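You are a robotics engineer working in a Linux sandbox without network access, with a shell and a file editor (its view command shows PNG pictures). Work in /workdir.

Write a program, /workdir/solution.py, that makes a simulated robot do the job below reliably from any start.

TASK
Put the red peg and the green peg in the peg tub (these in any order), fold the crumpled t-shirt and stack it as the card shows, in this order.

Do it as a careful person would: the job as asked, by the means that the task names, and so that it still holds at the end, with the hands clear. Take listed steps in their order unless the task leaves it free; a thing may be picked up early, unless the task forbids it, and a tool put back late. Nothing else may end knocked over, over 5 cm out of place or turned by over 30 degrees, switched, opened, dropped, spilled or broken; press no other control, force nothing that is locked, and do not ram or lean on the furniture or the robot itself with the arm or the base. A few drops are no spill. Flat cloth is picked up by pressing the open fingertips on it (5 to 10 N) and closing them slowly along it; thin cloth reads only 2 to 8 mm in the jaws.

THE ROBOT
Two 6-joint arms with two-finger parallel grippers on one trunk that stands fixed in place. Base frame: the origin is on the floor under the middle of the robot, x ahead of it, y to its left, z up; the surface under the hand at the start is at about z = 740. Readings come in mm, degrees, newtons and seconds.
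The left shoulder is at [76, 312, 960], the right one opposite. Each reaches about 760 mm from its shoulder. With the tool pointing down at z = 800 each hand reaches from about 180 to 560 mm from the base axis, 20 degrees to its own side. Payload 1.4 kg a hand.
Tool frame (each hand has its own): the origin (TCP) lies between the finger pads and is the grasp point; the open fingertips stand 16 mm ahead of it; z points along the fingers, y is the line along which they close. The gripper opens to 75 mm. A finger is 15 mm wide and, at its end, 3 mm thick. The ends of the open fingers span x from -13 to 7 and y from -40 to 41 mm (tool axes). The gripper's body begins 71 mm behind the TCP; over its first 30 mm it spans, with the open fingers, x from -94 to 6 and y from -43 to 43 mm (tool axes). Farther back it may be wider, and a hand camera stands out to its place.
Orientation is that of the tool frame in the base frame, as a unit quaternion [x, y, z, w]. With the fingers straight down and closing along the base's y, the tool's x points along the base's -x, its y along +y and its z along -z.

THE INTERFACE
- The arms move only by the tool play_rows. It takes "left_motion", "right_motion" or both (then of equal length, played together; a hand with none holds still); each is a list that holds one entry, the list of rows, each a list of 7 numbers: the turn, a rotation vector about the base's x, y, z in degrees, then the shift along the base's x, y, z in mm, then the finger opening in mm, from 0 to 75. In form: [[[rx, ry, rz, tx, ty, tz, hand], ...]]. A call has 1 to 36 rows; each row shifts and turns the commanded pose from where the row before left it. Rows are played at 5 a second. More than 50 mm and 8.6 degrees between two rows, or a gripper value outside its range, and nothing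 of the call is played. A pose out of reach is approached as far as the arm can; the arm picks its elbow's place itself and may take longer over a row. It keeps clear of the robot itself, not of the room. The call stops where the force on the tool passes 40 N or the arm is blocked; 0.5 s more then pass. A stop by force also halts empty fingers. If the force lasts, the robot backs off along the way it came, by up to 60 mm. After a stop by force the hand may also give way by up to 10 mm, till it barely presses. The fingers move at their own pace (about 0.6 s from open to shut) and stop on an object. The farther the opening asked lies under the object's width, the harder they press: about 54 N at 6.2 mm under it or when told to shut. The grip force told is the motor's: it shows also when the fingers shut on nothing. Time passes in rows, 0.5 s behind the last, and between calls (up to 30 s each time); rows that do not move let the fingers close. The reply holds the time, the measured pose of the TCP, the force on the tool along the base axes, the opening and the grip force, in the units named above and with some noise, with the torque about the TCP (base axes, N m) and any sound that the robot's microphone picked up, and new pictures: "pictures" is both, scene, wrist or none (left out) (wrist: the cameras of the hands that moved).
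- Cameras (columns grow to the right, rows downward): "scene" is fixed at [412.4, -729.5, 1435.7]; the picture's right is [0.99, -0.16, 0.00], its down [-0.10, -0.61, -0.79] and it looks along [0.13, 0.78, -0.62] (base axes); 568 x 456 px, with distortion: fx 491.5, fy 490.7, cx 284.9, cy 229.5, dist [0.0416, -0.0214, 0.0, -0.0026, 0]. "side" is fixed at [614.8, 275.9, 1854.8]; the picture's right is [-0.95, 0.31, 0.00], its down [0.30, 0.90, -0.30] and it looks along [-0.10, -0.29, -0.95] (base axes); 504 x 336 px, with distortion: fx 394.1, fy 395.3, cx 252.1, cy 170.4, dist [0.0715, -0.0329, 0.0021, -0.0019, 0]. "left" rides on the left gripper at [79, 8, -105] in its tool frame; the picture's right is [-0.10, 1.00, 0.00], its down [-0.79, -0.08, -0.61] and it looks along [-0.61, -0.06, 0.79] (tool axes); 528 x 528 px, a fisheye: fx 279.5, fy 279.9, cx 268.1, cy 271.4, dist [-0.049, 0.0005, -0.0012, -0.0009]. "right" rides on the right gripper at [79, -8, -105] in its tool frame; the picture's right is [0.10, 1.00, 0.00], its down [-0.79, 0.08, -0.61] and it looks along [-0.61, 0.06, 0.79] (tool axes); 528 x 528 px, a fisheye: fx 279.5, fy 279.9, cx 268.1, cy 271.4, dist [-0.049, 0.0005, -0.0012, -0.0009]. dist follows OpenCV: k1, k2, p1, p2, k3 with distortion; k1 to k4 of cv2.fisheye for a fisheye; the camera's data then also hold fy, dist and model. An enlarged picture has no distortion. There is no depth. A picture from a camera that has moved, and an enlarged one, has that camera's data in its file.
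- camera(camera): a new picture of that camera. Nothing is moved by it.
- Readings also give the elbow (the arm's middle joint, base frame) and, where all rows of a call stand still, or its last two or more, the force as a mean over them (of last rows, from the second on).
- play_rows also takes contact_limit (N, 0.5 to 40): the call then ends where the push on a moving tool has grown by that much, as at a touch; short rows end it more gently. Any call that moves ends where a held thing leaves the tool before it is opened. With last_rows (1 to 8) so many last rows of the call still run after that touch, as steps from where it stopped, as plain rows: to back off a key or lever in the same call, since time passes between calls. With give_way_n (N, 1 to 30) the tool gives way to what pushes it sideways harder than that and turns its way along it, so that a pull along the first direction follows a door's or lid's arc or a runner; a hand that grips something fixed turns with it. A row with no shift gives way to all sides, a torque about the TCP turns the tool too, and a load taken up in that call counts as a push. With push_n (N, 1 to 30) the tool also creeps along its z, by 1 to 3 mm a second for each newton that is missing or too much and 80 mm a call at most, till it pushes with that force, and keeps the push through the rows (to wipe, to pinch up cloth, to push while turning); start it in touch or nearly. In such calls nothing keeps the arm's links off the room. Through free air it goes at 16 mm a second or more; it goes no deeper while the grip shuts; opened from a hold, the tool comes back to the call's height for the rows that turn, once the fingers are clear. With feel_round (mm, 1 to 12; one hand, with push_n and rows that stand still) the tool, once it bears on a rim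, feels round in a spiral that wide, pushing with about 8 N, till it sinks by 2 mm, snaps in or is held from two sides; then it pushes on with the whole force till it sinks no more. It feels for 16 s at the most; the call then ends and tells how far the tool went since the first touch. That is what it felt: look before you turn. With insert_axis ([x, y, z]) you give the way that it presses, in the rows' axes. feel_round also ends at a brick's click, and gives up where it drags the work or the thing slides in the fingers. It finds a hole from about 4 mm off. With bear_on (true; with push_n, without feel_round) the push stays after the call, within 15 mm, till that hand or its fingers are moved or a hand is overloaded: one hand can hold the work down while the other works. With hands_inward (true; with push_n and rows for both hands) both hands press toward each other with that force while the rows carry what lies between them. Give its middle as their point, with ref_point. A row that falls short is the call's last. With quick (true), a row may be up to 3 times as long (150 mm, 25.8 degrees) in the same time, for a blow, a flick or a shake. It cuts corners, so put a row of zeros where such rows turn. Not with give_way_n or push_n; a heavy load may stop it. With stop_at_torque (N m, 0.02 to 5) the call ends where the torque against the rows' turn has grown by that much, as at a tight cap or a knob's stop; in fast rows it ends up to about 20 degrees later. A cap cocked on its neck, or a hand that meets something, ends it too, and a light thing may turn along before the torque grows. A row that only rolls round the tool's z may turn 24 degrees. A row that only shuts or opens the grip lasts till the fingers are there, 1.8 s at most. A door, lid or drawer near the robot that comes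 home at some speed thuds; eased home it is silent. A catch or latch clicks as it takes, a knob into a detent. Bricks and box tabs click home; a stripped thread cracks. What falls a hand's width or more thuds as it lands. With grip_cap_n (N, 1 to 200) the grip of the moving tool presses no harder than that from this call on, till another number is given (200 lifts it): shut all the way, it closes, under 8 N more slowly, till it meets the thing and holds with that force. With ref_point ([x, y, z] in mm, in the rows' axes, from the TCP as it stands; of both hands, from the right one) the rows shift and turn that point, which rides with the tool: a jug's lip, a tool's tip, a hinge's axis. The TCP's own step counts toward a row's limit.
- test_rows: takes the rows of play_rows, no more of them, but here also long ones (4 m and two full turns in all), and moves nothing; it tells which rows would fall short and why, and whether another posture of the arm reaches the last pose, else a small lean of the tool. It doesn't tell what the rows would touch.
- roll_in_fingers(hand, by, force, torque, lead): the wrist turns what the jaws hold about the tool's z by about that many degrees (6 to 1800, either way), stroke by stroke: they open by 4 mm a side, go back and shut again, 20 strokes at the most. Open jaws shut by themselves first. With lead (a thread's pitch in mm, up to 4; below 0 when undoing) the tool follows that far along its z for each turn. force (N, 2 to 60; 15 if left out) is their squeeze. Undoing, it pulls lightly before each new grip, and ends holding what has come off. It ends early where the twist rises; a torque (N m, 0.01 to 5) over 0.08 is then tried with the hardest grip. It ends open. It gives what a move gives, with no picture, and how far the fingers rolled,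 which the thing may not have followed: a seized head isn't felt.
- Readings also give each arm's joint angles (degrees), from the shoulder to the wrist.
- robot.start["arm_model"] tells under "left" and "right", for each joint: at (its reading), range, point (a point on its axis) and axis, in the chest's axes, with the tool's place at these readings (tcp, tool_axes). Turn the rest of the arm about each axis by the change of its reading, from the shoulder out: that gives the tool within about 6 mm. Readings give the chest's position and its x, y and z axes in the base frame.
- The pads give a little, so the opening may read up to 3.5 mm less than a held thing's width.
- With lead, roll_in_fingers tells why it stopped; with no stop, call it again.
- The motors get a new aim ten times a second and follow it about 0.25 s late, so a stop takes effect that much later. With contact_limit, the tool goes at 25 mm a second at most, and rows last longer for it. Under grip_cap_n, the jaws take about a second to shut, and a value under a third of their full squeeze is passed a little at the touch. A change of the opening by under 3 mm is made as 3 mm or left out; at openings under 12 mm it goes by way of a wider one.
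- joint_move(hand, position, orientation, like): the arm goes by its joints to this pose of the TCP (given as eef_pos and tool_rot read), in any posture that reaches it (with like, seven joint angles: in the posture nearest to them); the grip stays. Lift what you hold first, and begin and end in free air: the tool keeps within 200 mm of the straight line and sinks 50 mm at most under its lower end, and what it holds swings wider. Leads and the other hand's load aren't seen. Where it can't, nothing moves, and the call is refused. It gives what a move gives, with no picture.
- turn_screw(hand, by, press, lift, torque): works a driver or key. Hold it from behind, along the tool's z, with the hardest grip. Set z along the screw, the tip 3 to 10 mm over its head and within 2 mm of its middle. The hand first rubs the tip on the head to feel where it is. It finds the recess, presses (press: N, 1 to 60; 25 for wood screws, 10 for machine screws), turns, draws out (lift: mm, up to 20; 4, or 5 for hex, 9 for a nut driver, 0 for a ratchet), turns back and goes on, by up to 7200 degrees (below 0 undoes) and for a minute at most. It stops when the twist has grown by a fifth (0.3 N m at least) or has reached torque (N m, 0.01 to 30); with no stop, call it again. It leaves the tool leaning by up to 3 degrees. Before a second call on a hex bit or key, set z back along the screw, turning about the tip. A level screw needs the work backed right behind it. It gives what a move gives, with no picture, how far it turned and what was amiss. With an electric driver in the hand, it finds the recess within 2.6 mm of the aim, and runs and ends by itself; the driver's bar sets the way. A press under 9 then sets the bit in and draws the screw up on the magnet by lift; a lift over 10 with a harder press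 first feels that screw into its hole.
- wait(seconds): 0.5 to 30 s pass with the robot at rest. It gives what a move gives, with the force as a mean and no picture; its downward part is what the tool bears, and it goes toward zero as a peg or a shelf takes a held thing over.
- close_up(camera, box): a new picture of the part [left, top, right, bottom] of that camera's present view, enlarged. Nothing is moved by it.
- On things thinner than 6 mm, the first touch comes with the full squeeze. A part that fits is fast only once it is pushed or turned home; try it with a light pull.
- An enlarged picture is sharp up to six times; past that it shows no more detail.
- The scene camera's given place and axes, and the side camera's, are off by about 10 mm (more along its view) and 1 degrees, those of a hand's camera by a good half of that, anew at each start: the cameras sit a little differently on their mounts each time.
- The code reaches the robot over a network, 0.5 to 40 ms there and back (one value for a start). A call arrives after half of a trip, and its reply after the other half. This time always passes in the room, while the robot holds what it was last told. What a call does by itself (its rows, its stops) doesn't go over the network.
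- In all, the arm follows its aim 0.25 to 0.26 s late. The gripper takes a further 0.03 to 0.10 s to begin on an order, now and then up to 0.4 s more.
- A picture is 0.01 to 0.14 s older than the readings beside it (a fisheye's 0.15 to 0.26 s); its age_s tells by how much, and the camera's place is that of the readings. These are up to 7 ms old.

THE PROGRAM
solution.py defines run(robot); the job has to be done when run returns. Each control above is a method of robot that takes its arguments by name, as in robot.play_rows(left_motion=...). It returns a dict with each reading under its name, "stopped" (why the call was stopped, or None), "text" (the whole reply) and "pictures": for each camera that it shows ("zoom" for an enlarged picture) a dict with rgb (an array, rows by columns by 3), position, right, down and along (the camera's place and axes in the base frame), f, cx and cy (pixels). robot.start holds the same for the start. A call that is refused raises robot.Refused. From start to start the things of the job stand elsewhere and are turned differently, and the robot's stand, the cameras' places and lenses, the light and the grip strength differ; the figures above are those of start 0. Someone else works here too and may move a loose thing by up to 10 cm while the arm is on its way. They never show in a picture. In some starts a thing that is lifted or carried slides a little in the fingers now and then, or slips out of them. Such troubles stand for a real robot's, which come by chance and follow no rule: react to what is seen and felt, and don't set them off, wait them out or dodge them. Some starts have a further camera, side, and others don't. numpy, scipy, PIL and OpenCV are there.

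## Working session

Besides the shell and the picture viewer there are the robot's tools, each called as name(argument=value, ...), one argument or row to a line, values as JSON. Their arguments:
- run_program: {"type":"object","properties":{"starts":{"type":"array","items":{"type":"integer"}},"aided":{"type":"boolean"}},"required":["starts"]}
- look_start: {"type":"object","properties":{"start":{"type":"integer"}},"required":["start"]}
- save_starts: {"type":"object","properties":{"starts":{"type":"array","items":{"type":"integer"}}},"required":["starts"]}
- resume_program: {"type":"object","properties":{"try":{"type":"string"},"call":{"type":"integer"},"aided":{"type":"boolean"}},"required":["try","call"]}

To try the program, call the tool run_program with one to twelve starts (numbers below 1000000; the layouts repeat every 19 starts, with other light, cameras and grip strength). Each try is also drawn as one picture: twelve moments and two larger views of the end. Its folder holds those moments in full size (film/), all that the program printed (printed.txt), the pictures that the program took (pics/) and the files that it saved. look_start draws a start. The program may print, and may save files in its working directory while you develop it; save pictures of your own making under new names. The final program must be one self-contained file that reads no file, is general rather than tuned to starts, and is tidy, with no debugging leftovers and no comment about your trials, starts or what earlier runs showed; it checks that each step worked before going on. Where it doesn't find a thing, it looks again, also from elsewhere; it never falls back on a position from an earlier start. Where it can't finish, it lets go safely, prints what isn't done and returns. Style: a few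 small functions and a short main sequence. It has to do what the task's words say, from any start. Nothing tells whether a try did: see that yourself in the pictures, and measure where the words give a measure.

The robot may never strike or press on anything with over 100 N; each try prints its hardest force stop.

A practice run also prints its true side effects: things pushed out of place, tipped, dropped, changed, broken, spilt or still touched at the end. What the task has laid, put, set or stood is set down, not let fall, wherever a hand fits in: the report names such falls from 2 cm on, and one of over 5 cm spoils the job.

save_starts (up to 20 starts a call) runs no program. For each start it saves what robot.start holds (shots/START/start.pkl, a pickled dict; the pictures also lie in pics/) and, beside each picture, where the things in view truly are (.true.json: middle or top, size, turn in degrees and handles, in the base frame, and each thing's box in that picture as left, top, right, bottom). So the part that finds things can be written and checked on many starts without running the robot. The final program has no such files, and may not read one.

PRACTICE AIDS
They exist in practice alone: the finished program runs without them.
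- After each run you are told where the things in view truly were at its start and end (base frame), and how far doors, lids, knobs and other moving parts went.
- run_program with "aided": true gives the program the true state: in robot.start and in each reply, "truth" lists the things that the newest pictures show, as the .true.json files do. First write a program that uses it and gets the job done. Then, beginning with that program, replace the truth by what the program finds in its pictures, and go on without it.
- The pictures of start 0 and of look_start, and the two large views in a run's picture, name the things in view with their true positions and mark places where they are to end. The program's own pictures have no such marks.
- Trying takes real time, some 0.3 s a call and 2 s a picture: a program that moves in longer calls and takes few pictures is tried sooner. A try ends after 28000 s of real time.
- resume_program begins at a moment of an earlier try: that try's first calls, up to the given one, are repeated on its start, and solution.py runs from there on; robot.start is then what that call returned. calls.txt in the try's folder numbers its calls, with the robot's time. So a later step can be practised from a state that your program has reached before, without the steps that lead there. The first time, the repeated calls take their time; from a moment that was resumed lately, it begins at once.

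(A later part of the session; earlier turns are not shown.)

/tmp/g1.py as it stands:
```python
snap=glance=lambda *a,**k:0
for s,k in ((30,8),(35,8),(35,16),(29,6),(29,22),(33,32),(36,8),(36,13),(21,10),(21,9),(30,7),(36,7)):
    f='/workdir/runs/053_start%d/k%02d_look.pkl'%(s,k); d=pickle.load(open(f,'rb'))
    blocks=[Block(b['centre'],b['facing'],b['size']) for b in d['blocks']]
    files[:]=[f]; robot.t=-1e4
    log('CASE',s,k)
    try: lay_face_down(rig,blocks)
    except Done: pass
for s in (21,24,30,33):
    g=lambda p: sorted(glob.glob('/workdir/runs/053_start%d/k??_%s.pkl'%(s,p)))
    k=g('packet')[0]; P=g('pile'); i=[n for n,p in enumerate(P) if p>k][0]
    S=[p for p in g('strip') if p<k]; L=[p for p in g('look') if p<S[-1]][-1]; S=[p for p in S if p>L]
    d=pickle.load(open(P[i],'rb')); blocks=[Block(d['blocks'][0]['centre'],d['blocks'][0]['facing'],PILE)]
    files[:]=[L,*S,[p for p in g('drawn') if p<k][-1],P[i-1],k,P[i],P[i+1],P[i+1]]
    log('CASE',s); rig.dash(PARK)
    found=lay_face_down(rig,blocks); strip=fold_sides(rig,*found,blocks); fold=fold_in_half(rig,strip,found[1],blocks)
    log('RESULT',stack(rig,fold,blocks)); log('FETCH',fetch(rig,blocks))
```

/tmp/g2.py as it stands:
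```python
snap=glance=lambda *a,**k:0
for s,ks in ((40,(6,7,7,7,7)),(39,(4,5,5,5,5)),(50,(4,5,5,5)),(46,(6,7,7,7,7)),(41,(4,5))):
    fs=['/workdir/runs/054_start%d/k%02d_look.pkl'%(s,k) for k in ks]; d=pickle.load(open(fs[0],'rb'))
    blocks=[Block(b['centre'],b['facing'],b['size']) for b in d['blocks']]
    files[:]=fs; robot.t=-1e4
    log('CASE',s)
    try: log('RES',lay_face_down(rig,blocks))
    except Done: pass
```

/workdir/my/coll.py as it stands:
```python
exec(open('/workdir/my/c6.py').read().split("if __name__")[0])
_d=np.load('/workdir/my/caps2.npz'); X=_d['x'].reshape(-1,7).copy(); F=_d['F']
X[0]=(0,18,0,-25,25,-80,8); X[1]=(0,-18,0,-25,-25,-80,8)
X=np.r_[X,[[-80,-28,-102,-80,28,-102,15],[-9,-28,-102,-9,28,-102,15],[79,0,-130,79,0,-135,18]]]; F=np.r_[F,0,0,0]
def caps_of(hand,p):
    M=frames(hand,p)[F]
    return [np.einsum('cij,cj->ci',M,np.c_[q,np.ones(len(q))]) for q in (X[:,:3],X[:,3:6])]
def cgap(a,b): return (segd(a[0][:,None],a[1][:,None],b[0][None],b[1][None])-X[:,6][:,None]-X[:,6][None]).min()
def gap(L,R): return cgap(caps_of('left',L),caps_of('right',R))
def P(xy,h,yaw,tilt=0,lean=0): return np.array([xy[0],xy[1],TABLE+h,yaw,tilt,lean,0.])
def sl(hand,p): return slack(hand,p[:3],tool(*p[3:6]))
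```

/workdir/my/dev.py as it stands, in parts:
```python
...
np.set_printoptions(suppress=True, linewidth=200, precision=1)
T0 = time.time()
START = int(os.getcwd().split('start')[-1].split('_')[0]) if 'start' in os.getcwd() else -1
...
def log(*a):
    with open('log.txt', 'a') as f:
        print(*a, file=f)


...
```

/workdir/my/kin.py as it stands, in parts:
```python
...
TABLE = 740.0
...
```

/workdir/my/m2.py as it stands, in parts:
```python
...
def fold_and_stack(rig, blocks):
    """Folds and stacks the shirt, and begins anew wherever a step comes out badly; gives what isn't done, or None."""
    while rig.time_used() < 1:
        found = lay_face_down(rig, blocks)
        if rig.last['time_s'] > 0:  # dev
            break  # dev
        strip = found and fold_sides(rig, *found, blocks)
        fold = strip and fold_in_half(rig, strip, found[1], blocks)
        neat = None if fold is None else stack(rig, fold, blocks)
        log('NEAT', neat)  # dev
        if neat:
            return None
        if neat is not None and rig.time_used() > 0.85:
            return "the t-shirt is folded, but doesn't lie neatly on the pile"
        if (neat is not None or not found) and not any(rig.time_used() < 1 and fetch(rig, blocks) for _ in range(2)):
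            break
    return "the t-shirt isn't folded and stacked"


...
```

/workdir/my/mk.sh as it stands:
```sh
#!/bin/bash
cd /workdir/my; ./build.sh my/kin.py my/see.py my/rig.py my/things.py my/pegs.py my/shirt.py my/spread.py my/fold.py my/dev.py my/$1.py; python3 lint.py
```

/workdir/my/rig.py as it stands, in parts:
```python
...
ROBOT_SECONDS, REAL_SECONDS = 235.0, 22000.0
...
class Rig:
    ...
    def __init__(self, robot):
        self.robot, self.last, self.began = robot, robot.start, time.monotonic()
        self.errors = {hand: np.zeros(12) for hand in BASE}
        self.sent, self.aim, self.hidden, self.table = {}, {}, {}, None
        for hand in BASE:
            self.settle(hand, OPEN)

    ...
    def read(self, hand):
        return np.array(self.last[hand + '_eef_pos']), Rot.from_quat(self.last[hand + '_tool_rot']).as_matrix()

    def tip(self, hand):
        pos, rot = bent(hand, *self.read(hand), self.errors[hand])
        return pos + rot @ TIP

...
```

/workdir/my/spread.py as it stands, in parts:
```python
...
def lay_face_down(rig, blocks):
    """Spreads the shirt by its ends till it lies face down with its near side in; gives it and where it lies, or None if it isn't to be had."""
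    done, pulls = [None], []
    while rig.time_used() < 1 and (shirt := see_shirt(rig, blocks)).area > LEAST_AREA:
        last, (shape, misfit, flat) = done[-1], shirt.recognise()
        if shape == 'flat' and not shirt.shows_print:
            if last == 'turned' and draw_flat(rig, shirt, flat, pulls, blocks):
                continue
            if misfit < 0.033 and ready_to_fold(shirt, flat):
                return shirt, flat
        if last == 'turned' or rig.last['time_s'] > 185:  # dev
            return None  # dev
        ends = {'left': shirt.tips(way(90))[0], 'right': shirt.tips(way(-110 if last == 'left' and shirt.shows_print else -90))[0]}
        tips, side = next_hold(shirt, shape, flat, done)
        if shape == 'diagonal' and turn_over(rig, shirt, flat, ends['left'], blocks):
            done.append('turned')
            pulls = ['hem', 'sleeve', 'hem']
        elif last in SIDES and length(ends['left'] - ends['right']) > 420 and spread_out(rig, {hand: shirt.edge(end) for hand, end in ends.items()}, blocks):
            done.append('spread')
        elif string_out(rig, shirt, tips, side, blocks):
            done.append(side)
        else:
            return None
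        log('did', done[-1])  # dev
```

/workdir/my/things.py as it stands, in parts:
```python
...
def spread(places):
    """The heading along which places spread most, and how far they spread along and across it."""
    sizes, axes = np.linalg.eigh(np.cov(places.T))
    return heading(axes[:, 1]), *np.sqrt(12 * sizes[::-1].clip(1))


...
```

```bash
cd /workdir; python3 my/seq.py 055; for s in 7 2 40 42 45 46; do echo "== $s"; grep -E '^(fit|did|lack|near|## )' runs/055_start$s/log.txt | cut -c1-200 | tail -n 22; done
```

```text
055 2  1:-30(?) 2:-38(S1) 3:-+47(H1,S1) 4:DIAG+88z2(H1,H2) 5:-+43
055 7  1:-31(?) 2:-41(S1) 3:-+61(S2,S1) 4:YOKE109(H1) 5:-63(H1,S1) 6:DIAG92z15
055 40  1:-30(?) 2:-+41(?) 3:-60(H1,?) 4:-71(S1) 5:-56(H1,S1) 6:DIAG+103z2
055 42  1:-31(?) 2:-47(S1) 3:-56(H1,N) 4:-85(S1) 5:-59(S2,S1) 6:YOKE123
055 45  1:-32(?) 2:-47(S1) 3:-+70(H1) 4:-+54(?,H1) 5:-+72
055 46  1:-30(H1) 2:-53(S1) 3:-+67(H1,S1) 4:DIAG+102z1(H1,?) 5:FLAT122/019
== 7
## 1 look t=82.0 open 0.19 top 821.0 [[471, -308, 741], [395, -222, 742], [392, -229, 742], [533, -267, 741], [528, -193, 745]]
fit None None 0.115 False 31448.0
did left
## 2 look t=101.9 open 0.27 top 796.0 [[308, -205, 789], [286, -312, 751], [287, -462, 741], [330, -345, 773], [300, -409, 756]]
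fit None None 0.115 False 40924.0
did right
## 3 look t=123.9 open 0.4 top 799.0 [[243, -323, 741], [361, -410, 741], [351, -638, 742], [389, -216, 764], [439, -414, 742]]
fit None None 0.115 True 60728.0
did spread
## 4 look t=144.3 open 0.7 top 771.0 [[516, -239, 741], [553, -529, 751], [266, -608, 755], [250, -150, 760], [336, -375, 762]]
fit yokeless [ 337.1 -384.8  180.9] 0.034 False 109000.0
did left
## 5 look t=165.5 open 0.4 top 788.0 [[332, -107, 742], [429, -328, 742], [304, -567, 745], [370, -321, 741], [289, -481, 748]]
fit None None 0.115 False 62524.0
did spread
## 6 look t=186.6 open 0.59 top 768.0 [[262, -149, 742], [453, -345, 755], [253, -622, 752], [508, -248, 750], [441, -485, 742]]
fit diagonal [ 265.9 -368.6  -33.8] 0.042 False 91656.0
== 2
## 1 look t=83.2 open 0.19 top 821.0 [[378, -209, 741], [358, -96, 742], [352, -100, 742], [452, -206, 741], [487, -141, 745]]
fit None None 0.115 False 29640.0
did left
## 2 look t=104.1 open 0.25 top 806.0 [[309, -193, 777], [259, -276, 755], [323, -422, 744], [286, -301, 744], [366, -366, 760]]
fit None None 0.115 False 37588.0
did right
## 3 look t=125.2 open 0.33 top 786.0 [[300, -223, 742], [331, -389, 745], [315, -651, 747], [382, -207, 747], [357, -460, 742]]
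fit None None 0.115 True 47048.0
did spread
## 4 look t=147.6 open 0.6 top 773.0 [[270, -129, 751], [416, -359, 742], [244, -622, 746], [487, -214, 745], [428, -466, 742]]
fit diagonal [ 256.4 -348.2  -33. ] 0.033 True 88024.0
did turned
## 5 look t=167.2 open 0.28 top 837.0 [[486, -80, 747], [499, -118, 742], [496, -437, 741], [585, -422, 743], [494, -452, 765]]
fit None None 0.115 True 43320.0
== 40
## 1 look t=84.4 open 0.19 top 821.0 [[378, -209, 741], [358, -96, 742], [352, -100, 742], [452, -206, 741], [487, -141, 745]]
fit None None 0.115 False 30260.0
did left
## 2 look t=104.7 open 0.28 top 791.0 [[294, -194, 785], [304, -284, 741], [292, -390, 741], [355, -334, 773], [296, -395, 765]]
fit None None 0.115 True 40724.0
did right
## 3 look t=125.8 open 0.41 top 776.0 [[464, -195, 748], [410, -308, 741], [278, -519, 751], [254, -340, 754], [297, -586, 768]]
fit None None 0.115 False 59664.0
did spread
## 4 look t=146.7 open 0.48 top 765.0 [[252, -155, 748], [468, -327, 742], [347, -652, 746], [414, -394, 741], [267, -602, 742]]
fit None None 0.115 False 71012.0
did right
## 5 look t=171.7 open 0.38 top 783.0 [[306, -166, 742], [334, -376, 741], [335, -639, 757], [362, -190, 741], [336, -427, 742]]
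fit None None 0.115 False 56096.0
did spread
## 6 look t=193.4 open 0.69 top 764.0 [[258, -148, 761], [399, -359, 742], [252, -655, 748], [534, -284, 741], [450, -531, 742]]
fit diagonal [ 297.  -389.7  -39.8] 0.041 True 102892.0
== 42
## 1 look t=80.2 open 0.19 top 821.0 [[485, -335, 741], [429, -234, 742], [425, -240, 742], [555, -308, 741], [566, -236, 745]]
fit None None 0.115 False 31452.0
did left
## 2 look t=100.2 open 0.3 top 794.0 [[340, -200, 742], [342, -322, 741], [319, -461, 741], [337, -379, 780], [301, -441, 758]]
fit None None 0.115 False 46660.0
did right
## 3 look t=120.9 open 0.37 top 796.0 [[333, -224, 742], [344, -296, 741], [364, -460, 743], [380, -337, 780], [347, -581, 762]]
fit None None 0.115 False 55628.0
did spread
## 4 look t=143.0 open 0.56 top 787.0 [[261, -167, 745], [425, -295, 748], [420, -565, 743], [291, -335, 777], [271, -564, 762]]
fit None None 0.115 False 85472.0
did right
## 5 look t=165.5 open 0.39 top 797.0 [[308, -191, 742], [271, -283, 761], [342, -628, 755], [407, -171, 760], [377, -407, 754]]
fit None None 0.115 False 59172.0
did spread
## 6 look t=185.5 open 0.81 top 775.0 [[561, -226, 745], [561, -505, 743], [257, -636, 763], [249, -168, 758], [207, -409, 742]]
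fit yokeless [ 344.2 -385.6  181.3] 0.047 False 123496.0
== 45
## 1 look t=112.9 open 0.19 top 821.0 [[471, -308, 741], [395, -222, 742], [392, -229, 742], [533, -267, 741], [528, -193, 745]]
fit None None 0.115 False 31740.0
did left
## 2 look t=132.7 open 0.31 top 798.0 [[313, -168, 741], [310, -327, 742], [317, -501, 741], [328, -368, 778], [323, -441, 758]]
fit None None 0.115 False 46744.0
did right
## 3 look t=153.5 open 0.46 top 784.0 [[292, -167, 742], [350, -312, 756], [342, -633, 743], [430, -212, 741], [441, -416, 747]]
fit None None 0.115 True 70320.0
did right
## 4 look t=174.8 open 0.37 top 780.0 [[356, -617, 753], [468, -375, 742], [382, -162, 741], [346, -396, 741], [308, -274, 741]]
fit None None 0.115 True 53972.0
did spread
## 5 look t=195.3 open 0.47 top 776.0 [[269, -630, 761], [485, -435, 742], [300, -165, 741], [458, -452, 741], [368, -236, 743]]
fit None None 0.115 True 72012.0
== 46
## 1 look t=82.9 open 0.19 top 821.0 [[352, -201, 741], [315, -92, 742], [309, -97, 742], [424, -187, 741], [449, -118, 745]]
fit None None 0.115 False 30440.0
did left
## 2 look t=103.5 open 0.34 top 790.0 [[322, -198, 774], [276, -334, 746], [355, -426, 749], [328, -323, 768], [441, -328, 742]]
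fit None None 0.115 False 53212.0
did right
## 3 look t=124.8 open 0.44 top 780.0 [[279, -138, 742], [440, -297, 754], [349, -623, 749], [404, -156, 746], [295, -386, 742]]
fit None None 0.115 True 66956.0
did spread
## 4 look t=145.8 open 0.66 top 769.0 [[266, -145, 748], [438, -369, 741], [263, -632, 742], [561, -280, 742], [474, -524, 742]]
fit diagonal [ 309.9 -385.1  -42.4] 0.038 True 102344.0
did turned
## 5 look t=168.8 open 0.77 top 767.0 [[368, -122, 760], [561, -144, 742], [589, -476, 741], [379, -414, 747], [343, -524, 742]]
fit flat [ 365.4 -318.5 -102.4] 0.019 False 121668.0
lack {'hem': -14, 'sleeve': -10} ['hem', 'sleeve', 'hem']
near [[-97, -100, -103, -104, -106, -105, -103, -98, -93, -90], [163, 161, 161, 159, 159, 162, 209, 249, 252, 204]] [[4, -1, -1, -1, -1, -1, -1, -1, -1, -1, 0, 0], [415, 428, 435, 442, 428, 426, 430, 
```

```bash
cd /workdir; cat my/pegs.py; grep -n -B4 -A7 -i 'stopped\|force' runs/055_start45/log.txt | cut -c1-230 | head -70; grep -n -B3 -A4 -i 'stopped\|force' runs/055_start2/log.txt | cut -c1-230 | head -20; cat my/lint.py
```

```text
# ---------------------------------------------------------------- putting the pegs away

def in_tub(views, tub, colour):
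    outside = tub.distance(MAP.xy(np.argwhere(agreed(views, colour, 12))))
    return (outside < 0).sum() > max(50, 0.9 * (outside < 40).sum())


def tub_stance(hand, tub, blocks):
    return stance(hand, at(tub.centre - 10 * way(bearing(hand, tub.centre)), 28), tub.facing, 0.1, blocks, steepest=55)


def peg_stance(hand, peg, tub, blocks):
    """The cost of taking a peg to the tub, and the turn of the tool that holds it so that it will lie level in there."""
    into_tub, turned = tub_stance(hand, tub, blocks)
    cost, turned = stance(hand, at(peg.centre, 0), peg.facing, 1, blocks + [tub], tilt=min(turned[1], 30) if turned else 0)
    return cost + min(100, into_tub), turned


def take_peg(rig, hand, peg, turned):
    """Picks a peg up; tells whether the fingers hold it."""
    rig.dash({hand: PARK[hand], other(hand): PARK[other(hand)]})
    if rig.go({hand: [pose(peg.centre, height, *turned, grip=50) for height in (110, 30, -2)]}, [240, 160, 60]):
        rig.grip([hand], 0)
    rig.go({hand: rig.aim[hand] + (0, 0, 110, 0, 0, 0, 0)}, 160)
    return 5 < rig.width(hand) < 30


def set_down(rig, hand, xy, height, turned):
    """Sets what the hand holds down at a place or, if the way there is barred, where it has got to."""
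    there = rig.go({hand: [pose(xy, h, *turned) for h in (110, 70, height)]}, [200, 160, 60])
    rig.let_go([hand], min(OPEN, rig.width(hand) + 14), None if there else height)


def place_in_tub(rig, hand, tub, offset, blocks):
    """Lowers the peg into the tub, after a look whether the tub still stands there; tells whether it could."""
    level = rig.aim[hand][4]
    for _ in range(3):
        turned = tub_stance(hand, tub, blocks)[1]
        if turned is None or not rig.go({hand: pose(tub.centre, 110, *turned)}):
            return False
        seen = find_tub([rig.look(hand)])
        log('tub', vars(tub), seen and vars(seen))  # dev
        if seen is None or length(seen.centre - tub.centre) < 30:
            break
        tub = seen
    set_down(rig, hand, tub.place((offset, 0)), 13 + abs(turned[1] - level) / 2, turned)
    return True


def shared_spot(views):
    """The free place on the table that both hands reach best."""
    free = MAP.xy(np.argwhere(ndimage.distance_transform_edt(agreed(views, 'wood', 0)) * MAP.cell > 45))
    free = free[free[:, 0] > 300]
    return free[np.max([length(free - BASE[hand][:2]) for hand in BASE], 0).argmin()]


def move_peg(rig, views, colour, peg, tub, blocks):
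    """Takes a peg to the tub or, if no hand reaches both, to where the other hand can take it."""
    takes = {hand: peg_stance(hand, peg, tub, blocks) for hand in BASE}
    hand = min(BASE, key=lambda hand: takes[hand][0])
    log('move', colour, hand, takes)  # dev
    if takes[hand][1] and take_peg(rig, hand, peg, takes[hand][1]) and not place_in_tub(rig, hand, tub, 18 if colour == 'red' else -18, blocks):
        spot = shared_spot(views)
        set_down(rig, hand, spot, 4, stance(hand, at(spot, 0), bearing(other(hand), spot), 0.2, blocks)[1] or rig.aim[hand][3:6])


def stow_pegs(rig, views, blocks):
    """Puts both pegs in the tub; gives the tub and the colours of the pegs that aren't in it."""
    left = ['red', 'green']
    for _ in range(9):
        tub = find_tub(views)
        if tub:
            left = [colour for colour in left if not in_tub(views, tub, colour)]
        if not left:
            break
        pegs = [(colour, peg) for colour in left if (peg := find_peg(views, colour))]
        log('stow', left, tub and vars(tub), [(c, vars(p)) for c, p in pegs])  # dev
        if tub and pegs:
            move_peg(rig, views, *pegs[0], tub, blocks)
            rig.dash(PARK)
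            views = [rig.overview(hand) for hand in BASE]
        else:
            views = rig.survey()
    return tub, left
45-       [-1. ,  0.2]])} [('green', {'centre': array([388.3, -64.9]), 'facing': np.float64(51.58542197209162), 'size': array([72., 18., 14.,  0.]), 'axes': array([[ 0.6,  0.8],
46-       [-0.8,  0.6]])})]
47-move green right {'left': (np.float64(32.10617895122353), [np.float64(-128.0230572452416), 30, 0]), 'right': (np.float64(13.655766249450487), [np.float64(45.60574109126575), 20, 0])}
48-  [59.3|150] r [ 280 -447  964] e[0 2 4 0 0 1] F[1 0 1] w74.9 f0 l [234 294 960] e[-1 -1  0  0  0  0] F[1 0 0] w74.9 f0
49:  [63.2|156] r [389 -63 748] e[ 1  2 11  0  0  0] F[1 0 0] w49.0 f0 stops so far: 1, the hardest at 40 N stopped in row 16 (right hand): the force on the tool passed its limit at 40 N (the readings are from after the stop); the
50-  [64.6|158] r [388 -65 855] e[ 0 -2 -3  0  0  0] F[ 0  0 -1] w49.0 f0 stops so far: 1, the hardest at 40 N
51-  [66.2|161] l [234 294 960] e[-1 -1  0  0  0  0] F[-1  1  0] w74.9 f0 r [ 280 -451  957] e[ 0 -2 -3  0  0  0] F[-5  4 -3] w74.9 f0 stops so far: 1, the hardest at 40 N
52-  [68.1|164] r [ 281 -451  957] e[ 1 -1 -3  0  0  0] F[ 0 -1  1] w74.9 f0 l [ 333  109 1108] e[-2 -1 -2  0  0  0] F[ 2 -1  1] w74.9 f0 stops so far: 1, the hardest at 40 N
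53-locate 60 [-0.   0.4 -0.4  0.8 -0.3 -0.9] 0.21
54-locate 61 [ 0.   0.4 -0.4  0.7 -0.3 -0.8] 0.17
55-  [71.2|170] l [234 293 959] e[-1 -2 -1  1  0  0] F[ 3 -1  2] w74.9 f0 r [ 296 -216 1089] e[-4  0  0  0  0  0] F[1 1 2] w74.9 f0 stops so far: 1, the hardest at 40 N
56-locate 63 [-0.9  0.2  0.8  0.  -2.9 -4.7] 0.24
--
60-       [-1. ,  0.2]])} [('green', {'centre': array([389.3, -63.7]), 'facing': np.float64(50.91423854862897), 'size': array([72., 18., 14.,  0.]), 'axes': array([[ 0.6,  0.8],
61-       [-0.8,  0.6]])})]
62-move green right {'left': (np.float64(31.965335298479154), [np.float64(-127.83997477460542), 30, 0]), 'right': (np.float64(13.578044959529905), [np.float64(45.662501317215565), 20, 0])}
63-  [74.8|177] r [ 278 -452  961] e[-2 -2  1  0  0  0] F[0 0 1] w74.9 f0 l [234 293 959] e[-1 -2 -1  1  0  0] F[1 0 0] w74.9 f0 stops so far: 1, the hardest at 40 N
64:  [78.7|182] r [390 -63 748] e[ 1  1 11  0 -1  0] F[2 1 1] w49.4 f0 stops so far: 2, the hardest at 40 N stopped in row 16 (right hand): the force on the tool passed its limit at 40 N (the readings are from after the stop); the
65-  [80.0|185] r [388 -64 853] e[-2 -1 -6  0  1  0] F[ 0 -1 -4] w49.4 f0 stops so far: 2, the hardest at 40 N
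66-  [81.7|187] l [234 293 959] e[-1 -2 -1  1  0 -1] F[-2  0 -2] w74.9 f0 r [ 274 -453  957] e[-6 -4 -3  0  0  0] F[2 0 0] w74.9 f0 stops so far: 2, the hardest at 40 N
67-  [83.4|190] r [ 274 -453  957] e[-6 -4 -3  0  0  0] F[-1  1  0] w74.9 f0 l [ 336  108 1106] e[ 1 -3 -4  0  0  0] F[-1  0 -3] w74.9 f0 stops so far: 2, the hardest at 40 N
68-locate 62 [-0.   0.4 -0.4  0.7 -0.8 -0.9] 0.21
69-locate 65 [-0.   0.4 -0.4  0.4 -0.8 -0.9] 0.17
70-  [86.5|196] l [235 293 958] e[ 0 -2 -2  1  0 -1] F[3 0 2] w74.9 f0 r [ 300 -216 1087] e[ 0  0 -3  0  0 -1] F[0 1 1] w74.9 f0 stops so far: 2, the hardest at 40 N
71-locate 61 [-1.   0.2  0.8  0.1 -1.7 -4.3] 0.28
124-  [158.4|928] l [ 415 -111 1123] e[ -5  -1 -16   2   2   0] F[ 0 -1 -1] w2.4 f52 r [ 419 -442 1138] e[-2  9 -2  2  1  1] F[ 3 -1  3] w1.8 f51
125-stretch 342 11 [-0. -1. -1.] [ 3. -1.  3.]
126-turn [ 268. -120.] [ 479.5 -365.7] 329
127:  [159.9|963] l [ 515 -112 1134] e[242   8 370 -45 -48   0] F[ 2 -3  3] w2.4 f52 r [ 513 -435 1125] e[240  -6 366 -13 -41   0] F[-1  0  0] w1.8 f53 stops so far: 1, the hardest at 40 N stopped in row 5 (left hand): the force o
128-  [162.6|997] l [ 516 -112  801] e[0 0 1 0 0 0] F[-3  3  3] w2.4 f52 r [ 517 -437  807] e[ 3 -2  6  0 -1  0] F[1 0 3] w1.8 f52 stops so far: 1, the hardest at 40 N
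129-  [164.3|1012] l [ 517 -110  904] e[ 1  2 -7  0  1  0] F[-2  1 -2] w32.2 f0 r [ 516 -434  911] e[ 2  0  0  0 -1  0] F[-2 -1 -4] w31.8 f0 stops so far: 1, the hardest at 40 N
130-did turned
131-  [166.2|1017] l [238 296 958] e[ 2  1 -2  1  0  0] F[ 4 -1  3] w74.9 f0 r [ 305 -213 1095] e[5 1 5 1 0 1] F[3 1 4] w74.9 f0 stops so far: 1, the hardest at 40 N
import dis, builtins, types, sys, ast
sys.path.insert(0,'/workdir')
import solution
src=open('/workdir/solution.py').read()
used=set()
def walk(c):
    for i in dis.get_instructions(c):
        if i.opname in('LOAD_GLOBAL','LOAD_NAME'):
            used.add(i.argval)
            if not hasattr(solution,i.argval) and not hasattr(builtins,i.argval) and i.opname=='LOAD_GLOBAL': print('UNDEFINED',i.argval,'in',c.co_name)
        if i.opname in ('LOAD_ATTR','LOAD_METHOD'): used.add(i.argval)
    for k in c.co_consts:
        if isinstance(k,types.CodeType): walk(k)
walk(compile(src,'s','exec'))
tree=ast.parse(src)
names=[]
for n in tree.body:
    if isinstance(n,(ast.FunctionDef,ast.ClassDef)):
        names.append(n.name)
        if isinstance(n,ast.ClassDef): names+=[m.name for m in n.body if isinstance(m,ast.FunctionDef) and not m.name.startswith('__')]
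    if isinstance(n,ast.Assign):
        for t in n.targets: names+=[x.id for x in ast.walk(t) if isinstance(x,ast.Name)]
print('unused:',[n for n in names if n not in used and n!='run'])
print('lines',len(src.split('\n')))
```

```bash
cd /workdir/my; python3 - <<'E'
s=open('spread.py').read()
s=s.replace("        if last == 'turned' or rig.last['time_s'] > 185:  # dev\n            return None  # dev\n","")
open('spread.py','w').write(s)
m=open('m2.py').read()
m=m.replace("        if rig.last['time_s'] > 0:  # dev\n            break  # dev\n","")
open('m2.py','w').write(m)
E
sed -i "s/^ROBOT_SECONDS, REAL_SECONDS = .*/ROBOT_SECONDS, REAL_SECONDS = 2400.0, 22000.0/" rig.py
cat > final.sh <<'E'
#!/bin/bash
cd /workdir/my; cat kin.py see.py rig.py things.py pegs.py shirt.py spread.py fold.py m2.py | grep -v '# dev' > ../solution.py
[ -n "$1" ] && sed -i "s/^\(ROBOT_SECONDS, REAL_SECONDS = [0-9.]*\), .*/\1, $1/" ../solution.py
python3 lint.py; grep -n 'REAL_SECONDS =' ../solution.py
E
chmod +x final.sh; ./final.sh; cd ..; grep -n 'log(\|snap(\|glance(\|report(\|truth\|open(\|pickle\|#' solution.py | grep -v -- '# ------'; python3 -m pyflakes solution.py 2>&1 | head; sed -n '1,8p' solution.py; cat my/things.py | grep -v '# dev'
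```

```text
unused: []
lines 1185
326:ROBOT_SECONDS, REAL_SECONDS = 2400.0, 22000.0
214:    grey = np.log(rgb[..., :2].sum(-1, dtype=np.float32) + 20)
571:        doubt = abs(np.log(long / 70)) + abs(np.log(wide / 20)) / 2 + 2 * yellow[ndimage.binary_dilation(inside, iterations=5) & ~inside].mean()
python3.13: No module named pyflakes
import itertools
import time

import cv2
import numpy as np
from scipy import ndimage, optimize, stats
from scipy.spatial.transform import Rotation as Rot



# ---------------------------------------------------------------- pegs, tub and pile

class Block:
    """A box that stands on the table; its size is length, width, height and how much smaller its foot is than its top."""

    def __init__(self, centre, facing, size):
        self.centre, self.facing, self.size = np.array(centre, float), facing, np.array(size, float)
        self.axes = np.array([way(facing), way(facing + 90)])

    def place(self, own):
        return self.centre + own @ self.axes

    def own(self, xy):
        """How far places lie ahead of its middle, and to its left."""
        return (xy - self.centre) @ self.axes.T

    def corners(self):
        return np.array([at(self.place((self.size[:2] - less) * (i, j)), height)
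                         for i in (-0.5, 0.5) for j in (-0.5, 0.5) for height, less in ((0, self.size[3]), (self.size[2], 0))])

    def distance(self, xy):
        """How far places lie outside its foot."""
        return (np.abs(self.own(xy)) - self.size[:2] / 2).max(-1)

    def cover(self, view, grid):
        """The cells of the table that it hides from a view."""
        d = self.corners() - view.place
        return grid.fill(hull((view.place + d * (TABLE - view.place[2]) / np.minimum(d[:, 2:], -1))[:, :2]))


def hull(points):
    return cv2.convexHull(np.float32(points))[:, 0].astype(float)


def climb(score, guess, steps):
    """The arguments near a guess at which a score is highest."""
    simplex = guess + np.vstack([np.zeros(len(steps)), np.diag(steps)])
    return optimize.minimize(lambda x: -score(x), guess, method='Nelder-Mead', options={'initial_simplex': simplex, 'xatol': 0.4, 'fatol': np.inf}).x


def evidence(view, grid, colour, height=0.0):
    """For each cell: 1 where it shows the colour, -1 where it shows another, 0 where the view doesn't tell."""
    rgb, seen = view.above(grid, height)
    masks = colours(rgb)
    return seen * np.where(masks[colour], 1, ~masks['grey'] * -1)


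def agreed(views, colour, height):
    """The cells of a level plane that show a colour in most of the views that look down on them."""
    return sum(evidence(view, MAP, colour, height) * ((view.place[2] - TABLE) / length(MAP.points() - view.place)) ** 4 for view in views) > 0.02


def blobs(mask, least):
    """The connected parts of a mask on the map that have at least that area, as places."""
    parts, count = ndimage.label(mask)
    return [MAP.xy(np.argwhere(parts == k)) for k in np.flatnonzero(np.bincount(parts[mask], minlength=1) * MAP.cell ** 2 >= least)]


def fit_block(views, colour, guess):
    """The block near a guess whose outline best matches a colour in the views."""
    grid = Grid(guess.centre - guess.size[0] - 40, guess.centre + guess.size[0] + 40, max(1.0, guess.size[0] / 100))
    views = sorted(views, key=lambda view: -np.abs(evidence(view, grid, colour))[guess.cover(view, grid)].mean() * unit(view.place - at(guess.centre, 0))[2])[:3]
    maps = [evidence(view, grid, colour) for view in views]
    block = lambda x: Block(x[:2], x[2], guess.size)
    return block(climb(lambda x: sum(m[block(x).cover(view, grid)].sum() for view, m in zip(views, maps)), np.r_[guess.centre, guess.facing], (8, 8, 8)))


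def spread(places):
    """The heading along which places spread most, and how far they spread along and across it."""
    sizes, axes = np.linalg.eigh(np.cov(places.T))
    return heading(axes[:, 1]), *np.sqrt(12 * sizes[::-1].clip(1))


def find_peg(views, colour):
    """The peg of a colour: a slim blot that isn't part of a print on yellow cloth."""
    yellow, found = agreed(views, 'yellow', 8), []
    for places in blobs(ndimage.binary_closing(agreed(views, colour, 8), iterations=2), 250):
        facing, long, wide = spread(places)
        inside = MAP.fill(hull(places))
        doubt = abs(np.log(long / 70)) + abs(np.log(wide / 20)) / 2 + 2 * yellow[ndimage.binary_dilation(inside, iterations=5) & ~inside].mean()
        found.append((doubt, facing, *places.mean(0)))
    return fit_block(views, colour, Block(min(found)[2:], min(found)[1], PEG)) if found and min(found)[0] < 1 else None


def find_tub(views):
    """The tub: the largest blue blot."""
    places = max(blobs(agreed(views, 'blue', 25), 3000), key=len, default=None)
    if places is not None:
        return fit_block(views, 'blue', Block(places.mean(0), spread(places)[0], TUB))


def find_pile(views):
    """The pile, facing the way of its collars: the print's sun stands between its waves and the collar."""
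    suns, waves = (blobs(agreed(views, colour, PILE[2]), 1200) for colour in ('red', 'teal'))
    pairs = [(abs(length(sun.mean(0) - wave.mean(0)) - 55), sun.mean(0), wave.mean(0)) for sun in suns for wave in waves]
    doubt, sun, wave = min(pairs, key=lambda pair: pair[0], default=(99, 0, 0))
    if doubt < 20:
        return fit_block(views, 'cloth', Block(sun + 30 * unit(sun - wave), heading(sun - wave), PILE))


PEG, TUB, PILE = (72, 18, 14, 0), (128, 98, 45, 22), (212, 178, 34, 0)
```

```bash
cd /workdir/my; python3 - <<'E'
s=open('pegs.py').read()
s=s.replace("for height in (110, 30, -2)]}, [240, 160, 60]):","for height in (110, 30, 1)]}, [240, 160, 60]) or rig.tip(hand)[2] < TABLE + 11:")
open('pegs.py','w').write(s)
r=open('rig.py').read().replace('time.monotonic()','time.time()'); open('rig.py','w').write(r)
import re,glob
for run in ('052','053','054','055'):
  for f in sorted(glob.glob('/workdir/runs/%s_start*/log.txt'%run))[:7]:
    T=[(float(a),float(b)) for a,b in re.findall(r'\[(\d+\.\d)\|(\d+)\]',open(f).read())]
    print(f[14:26],[int(min(T,key=lambda t:abs(t[0]-x))[1]) for x in (85,170,275,380,480) if x<T[-1][0]+12],T[-1])
E
ls -d ../runs/05[2345]_start* | cut -c9-11 | uniq -c
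```

```text
052_start0/l [197, 1034, 1667, 2129, 2631] (913.4, 4801.0)
052_start11/ [281, 1017, 1724, 2487, 3353] (903.1, 5956.0)
052_start12/ [185, 900, 1553] (282.7, 1584.0)
052_start15/ [254, 1003, 1746, 2163, 2618] (919.0, 4657.0)
052_start17/ [239, 1068, 1723, 2470, 3433] (907.4, 6086.0)
052_start2/l [195, 962, 1612, 2375, 3331] (916.0, 5925.0)
052_start3/l [188, 949, 1628, 2334, 3303] (903.6, 5253.0)
053_start20/ [178, 1122, 2417, 3797, 4505] (522.4, 4742.0)
053_start21/ [247, 1260, 2731, 3809, 4721] (530.2, 4927.0)
053_start24/ [258, 1224, 2645, 3769, 4571] (523.4, 4817.0)
053_start25/ [249, 1355, 2626, 3949, 4635] (524.3, 4848.0)
053_start26/ [205, 1065, 2455, 3804, 4461] (540.6, 4841.0)
053_start29/ [234, 1117, 2227, 3680, 4313] (528.1, 4595.0)
053_start30/ [199, 1031, 2114, 3691, 4351] (539.5, 4760.0)
054_start38/ [153, 1357, 2318] (275.2, 2318.0)
054_start39/ [196, 1427, 2653, 4085, 5142] (511.5, 5387.0)
054_start40/ [187, 1272, 2315, 3878, 5012] (503.8, 5211.0)
054_start41/ [187, 1309, 2286] (271.1, 2286.0)
054_start42/ [176, 1167, 2096, 3671, 4776] (512.7, 5110.0)
054_start43/ [250, 1465, 2656, 4104] (460.3, 5122.0)
054_start44/ [199, 685, 2253, 3904, 5008] (503.3, 5263.0)
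055_start2/l [189, 1024] (169.4, 1024.0)
055_start40/ [196, 976] (195.6, 1103.0)
055_start42/ [203, 897] (187.7, 1031.0)
055_start45/ [196, 746] (197.7, 943.0)
055_start46/ [198, 956] (171.1, 956.0)
055_start7/l [225, 960] (188.8, 1072.0)
     12 052
     12 053
     12 054
      6 055
```

```bash
cd /workdir; my/final.sh 2700.0; python3 my/mock.py "log=lambda *a:print(*[str(x)[:60] for x in a])
$(cat /tmp/g2.py)
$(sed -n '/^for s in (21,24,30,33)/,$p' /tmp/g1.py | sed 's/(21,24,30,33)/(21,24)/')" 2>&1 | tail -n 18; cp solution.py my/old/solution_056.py
```

```text
unused: []
lines 1185
326:ROBOT_SECONDS, REAL_SECONDS = 2400.0, 2700.0
CASE 40
CASE 39
CASE 50
RES (<__main__.Shirt object at 0x7f652567e7b0>, <__main__.Flat o
CASE 46
CASE 41
RES (<__main__.Shirt object at 0x7f65256cbe30>, <__main__.Flat o
CASE 21
RESULT False
FETCH True
CASE 24
RESULT False
FETCH True
```

```bash
cd /workdir; python3 my/mock.py "
for s in ('054_start38','054_start41','054_start49','054_start43','054_start48','053_start21','053_start24'):
    P=sorted(glob.glob('/workdir/runs/%s/k??_pile.pkl'%s)); out=[]
    for p in P[:3]:
        d=pickle.load(open(p,'rb')); out.append(bool(lies_square(view_of(d['view']),Block(d['blocks'][0]['centre'],d['blocks'][0]['facing'],PILE))))
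    print(s,out)
"; sed -n '/^def stack/,/^def fetch/p' solution.py
```

```text
054_start38 [False, True, True]
054_start41 [False, True, True]
054_start49 [False, False, True]
054_start43 [False, False, False]
054_start48 [False, False, False]
053_start21 [False, False, True]
053_start24 [False, False, False]
def stack(rig, fold, blocks):
    """Turns the folded shirt over onto the pile and smooths it; tells whether it lies square there, or None if it wasn't taken."""
    pile = blocks[0] = find_pile([see_pile(rig, blocks[0])]) or blocks[0]
    packet = see_packet(rig, fold, blocks)
    reach = packet and take_fold(rig, *packet)
    if not reach:
        return None
    if not roll_onto(rig, pile, reach):
        return False
    smooth(rig, pile)
    return lies_square(see_pile(rig, pile), pile)


def fetch(rig, blocks):
```

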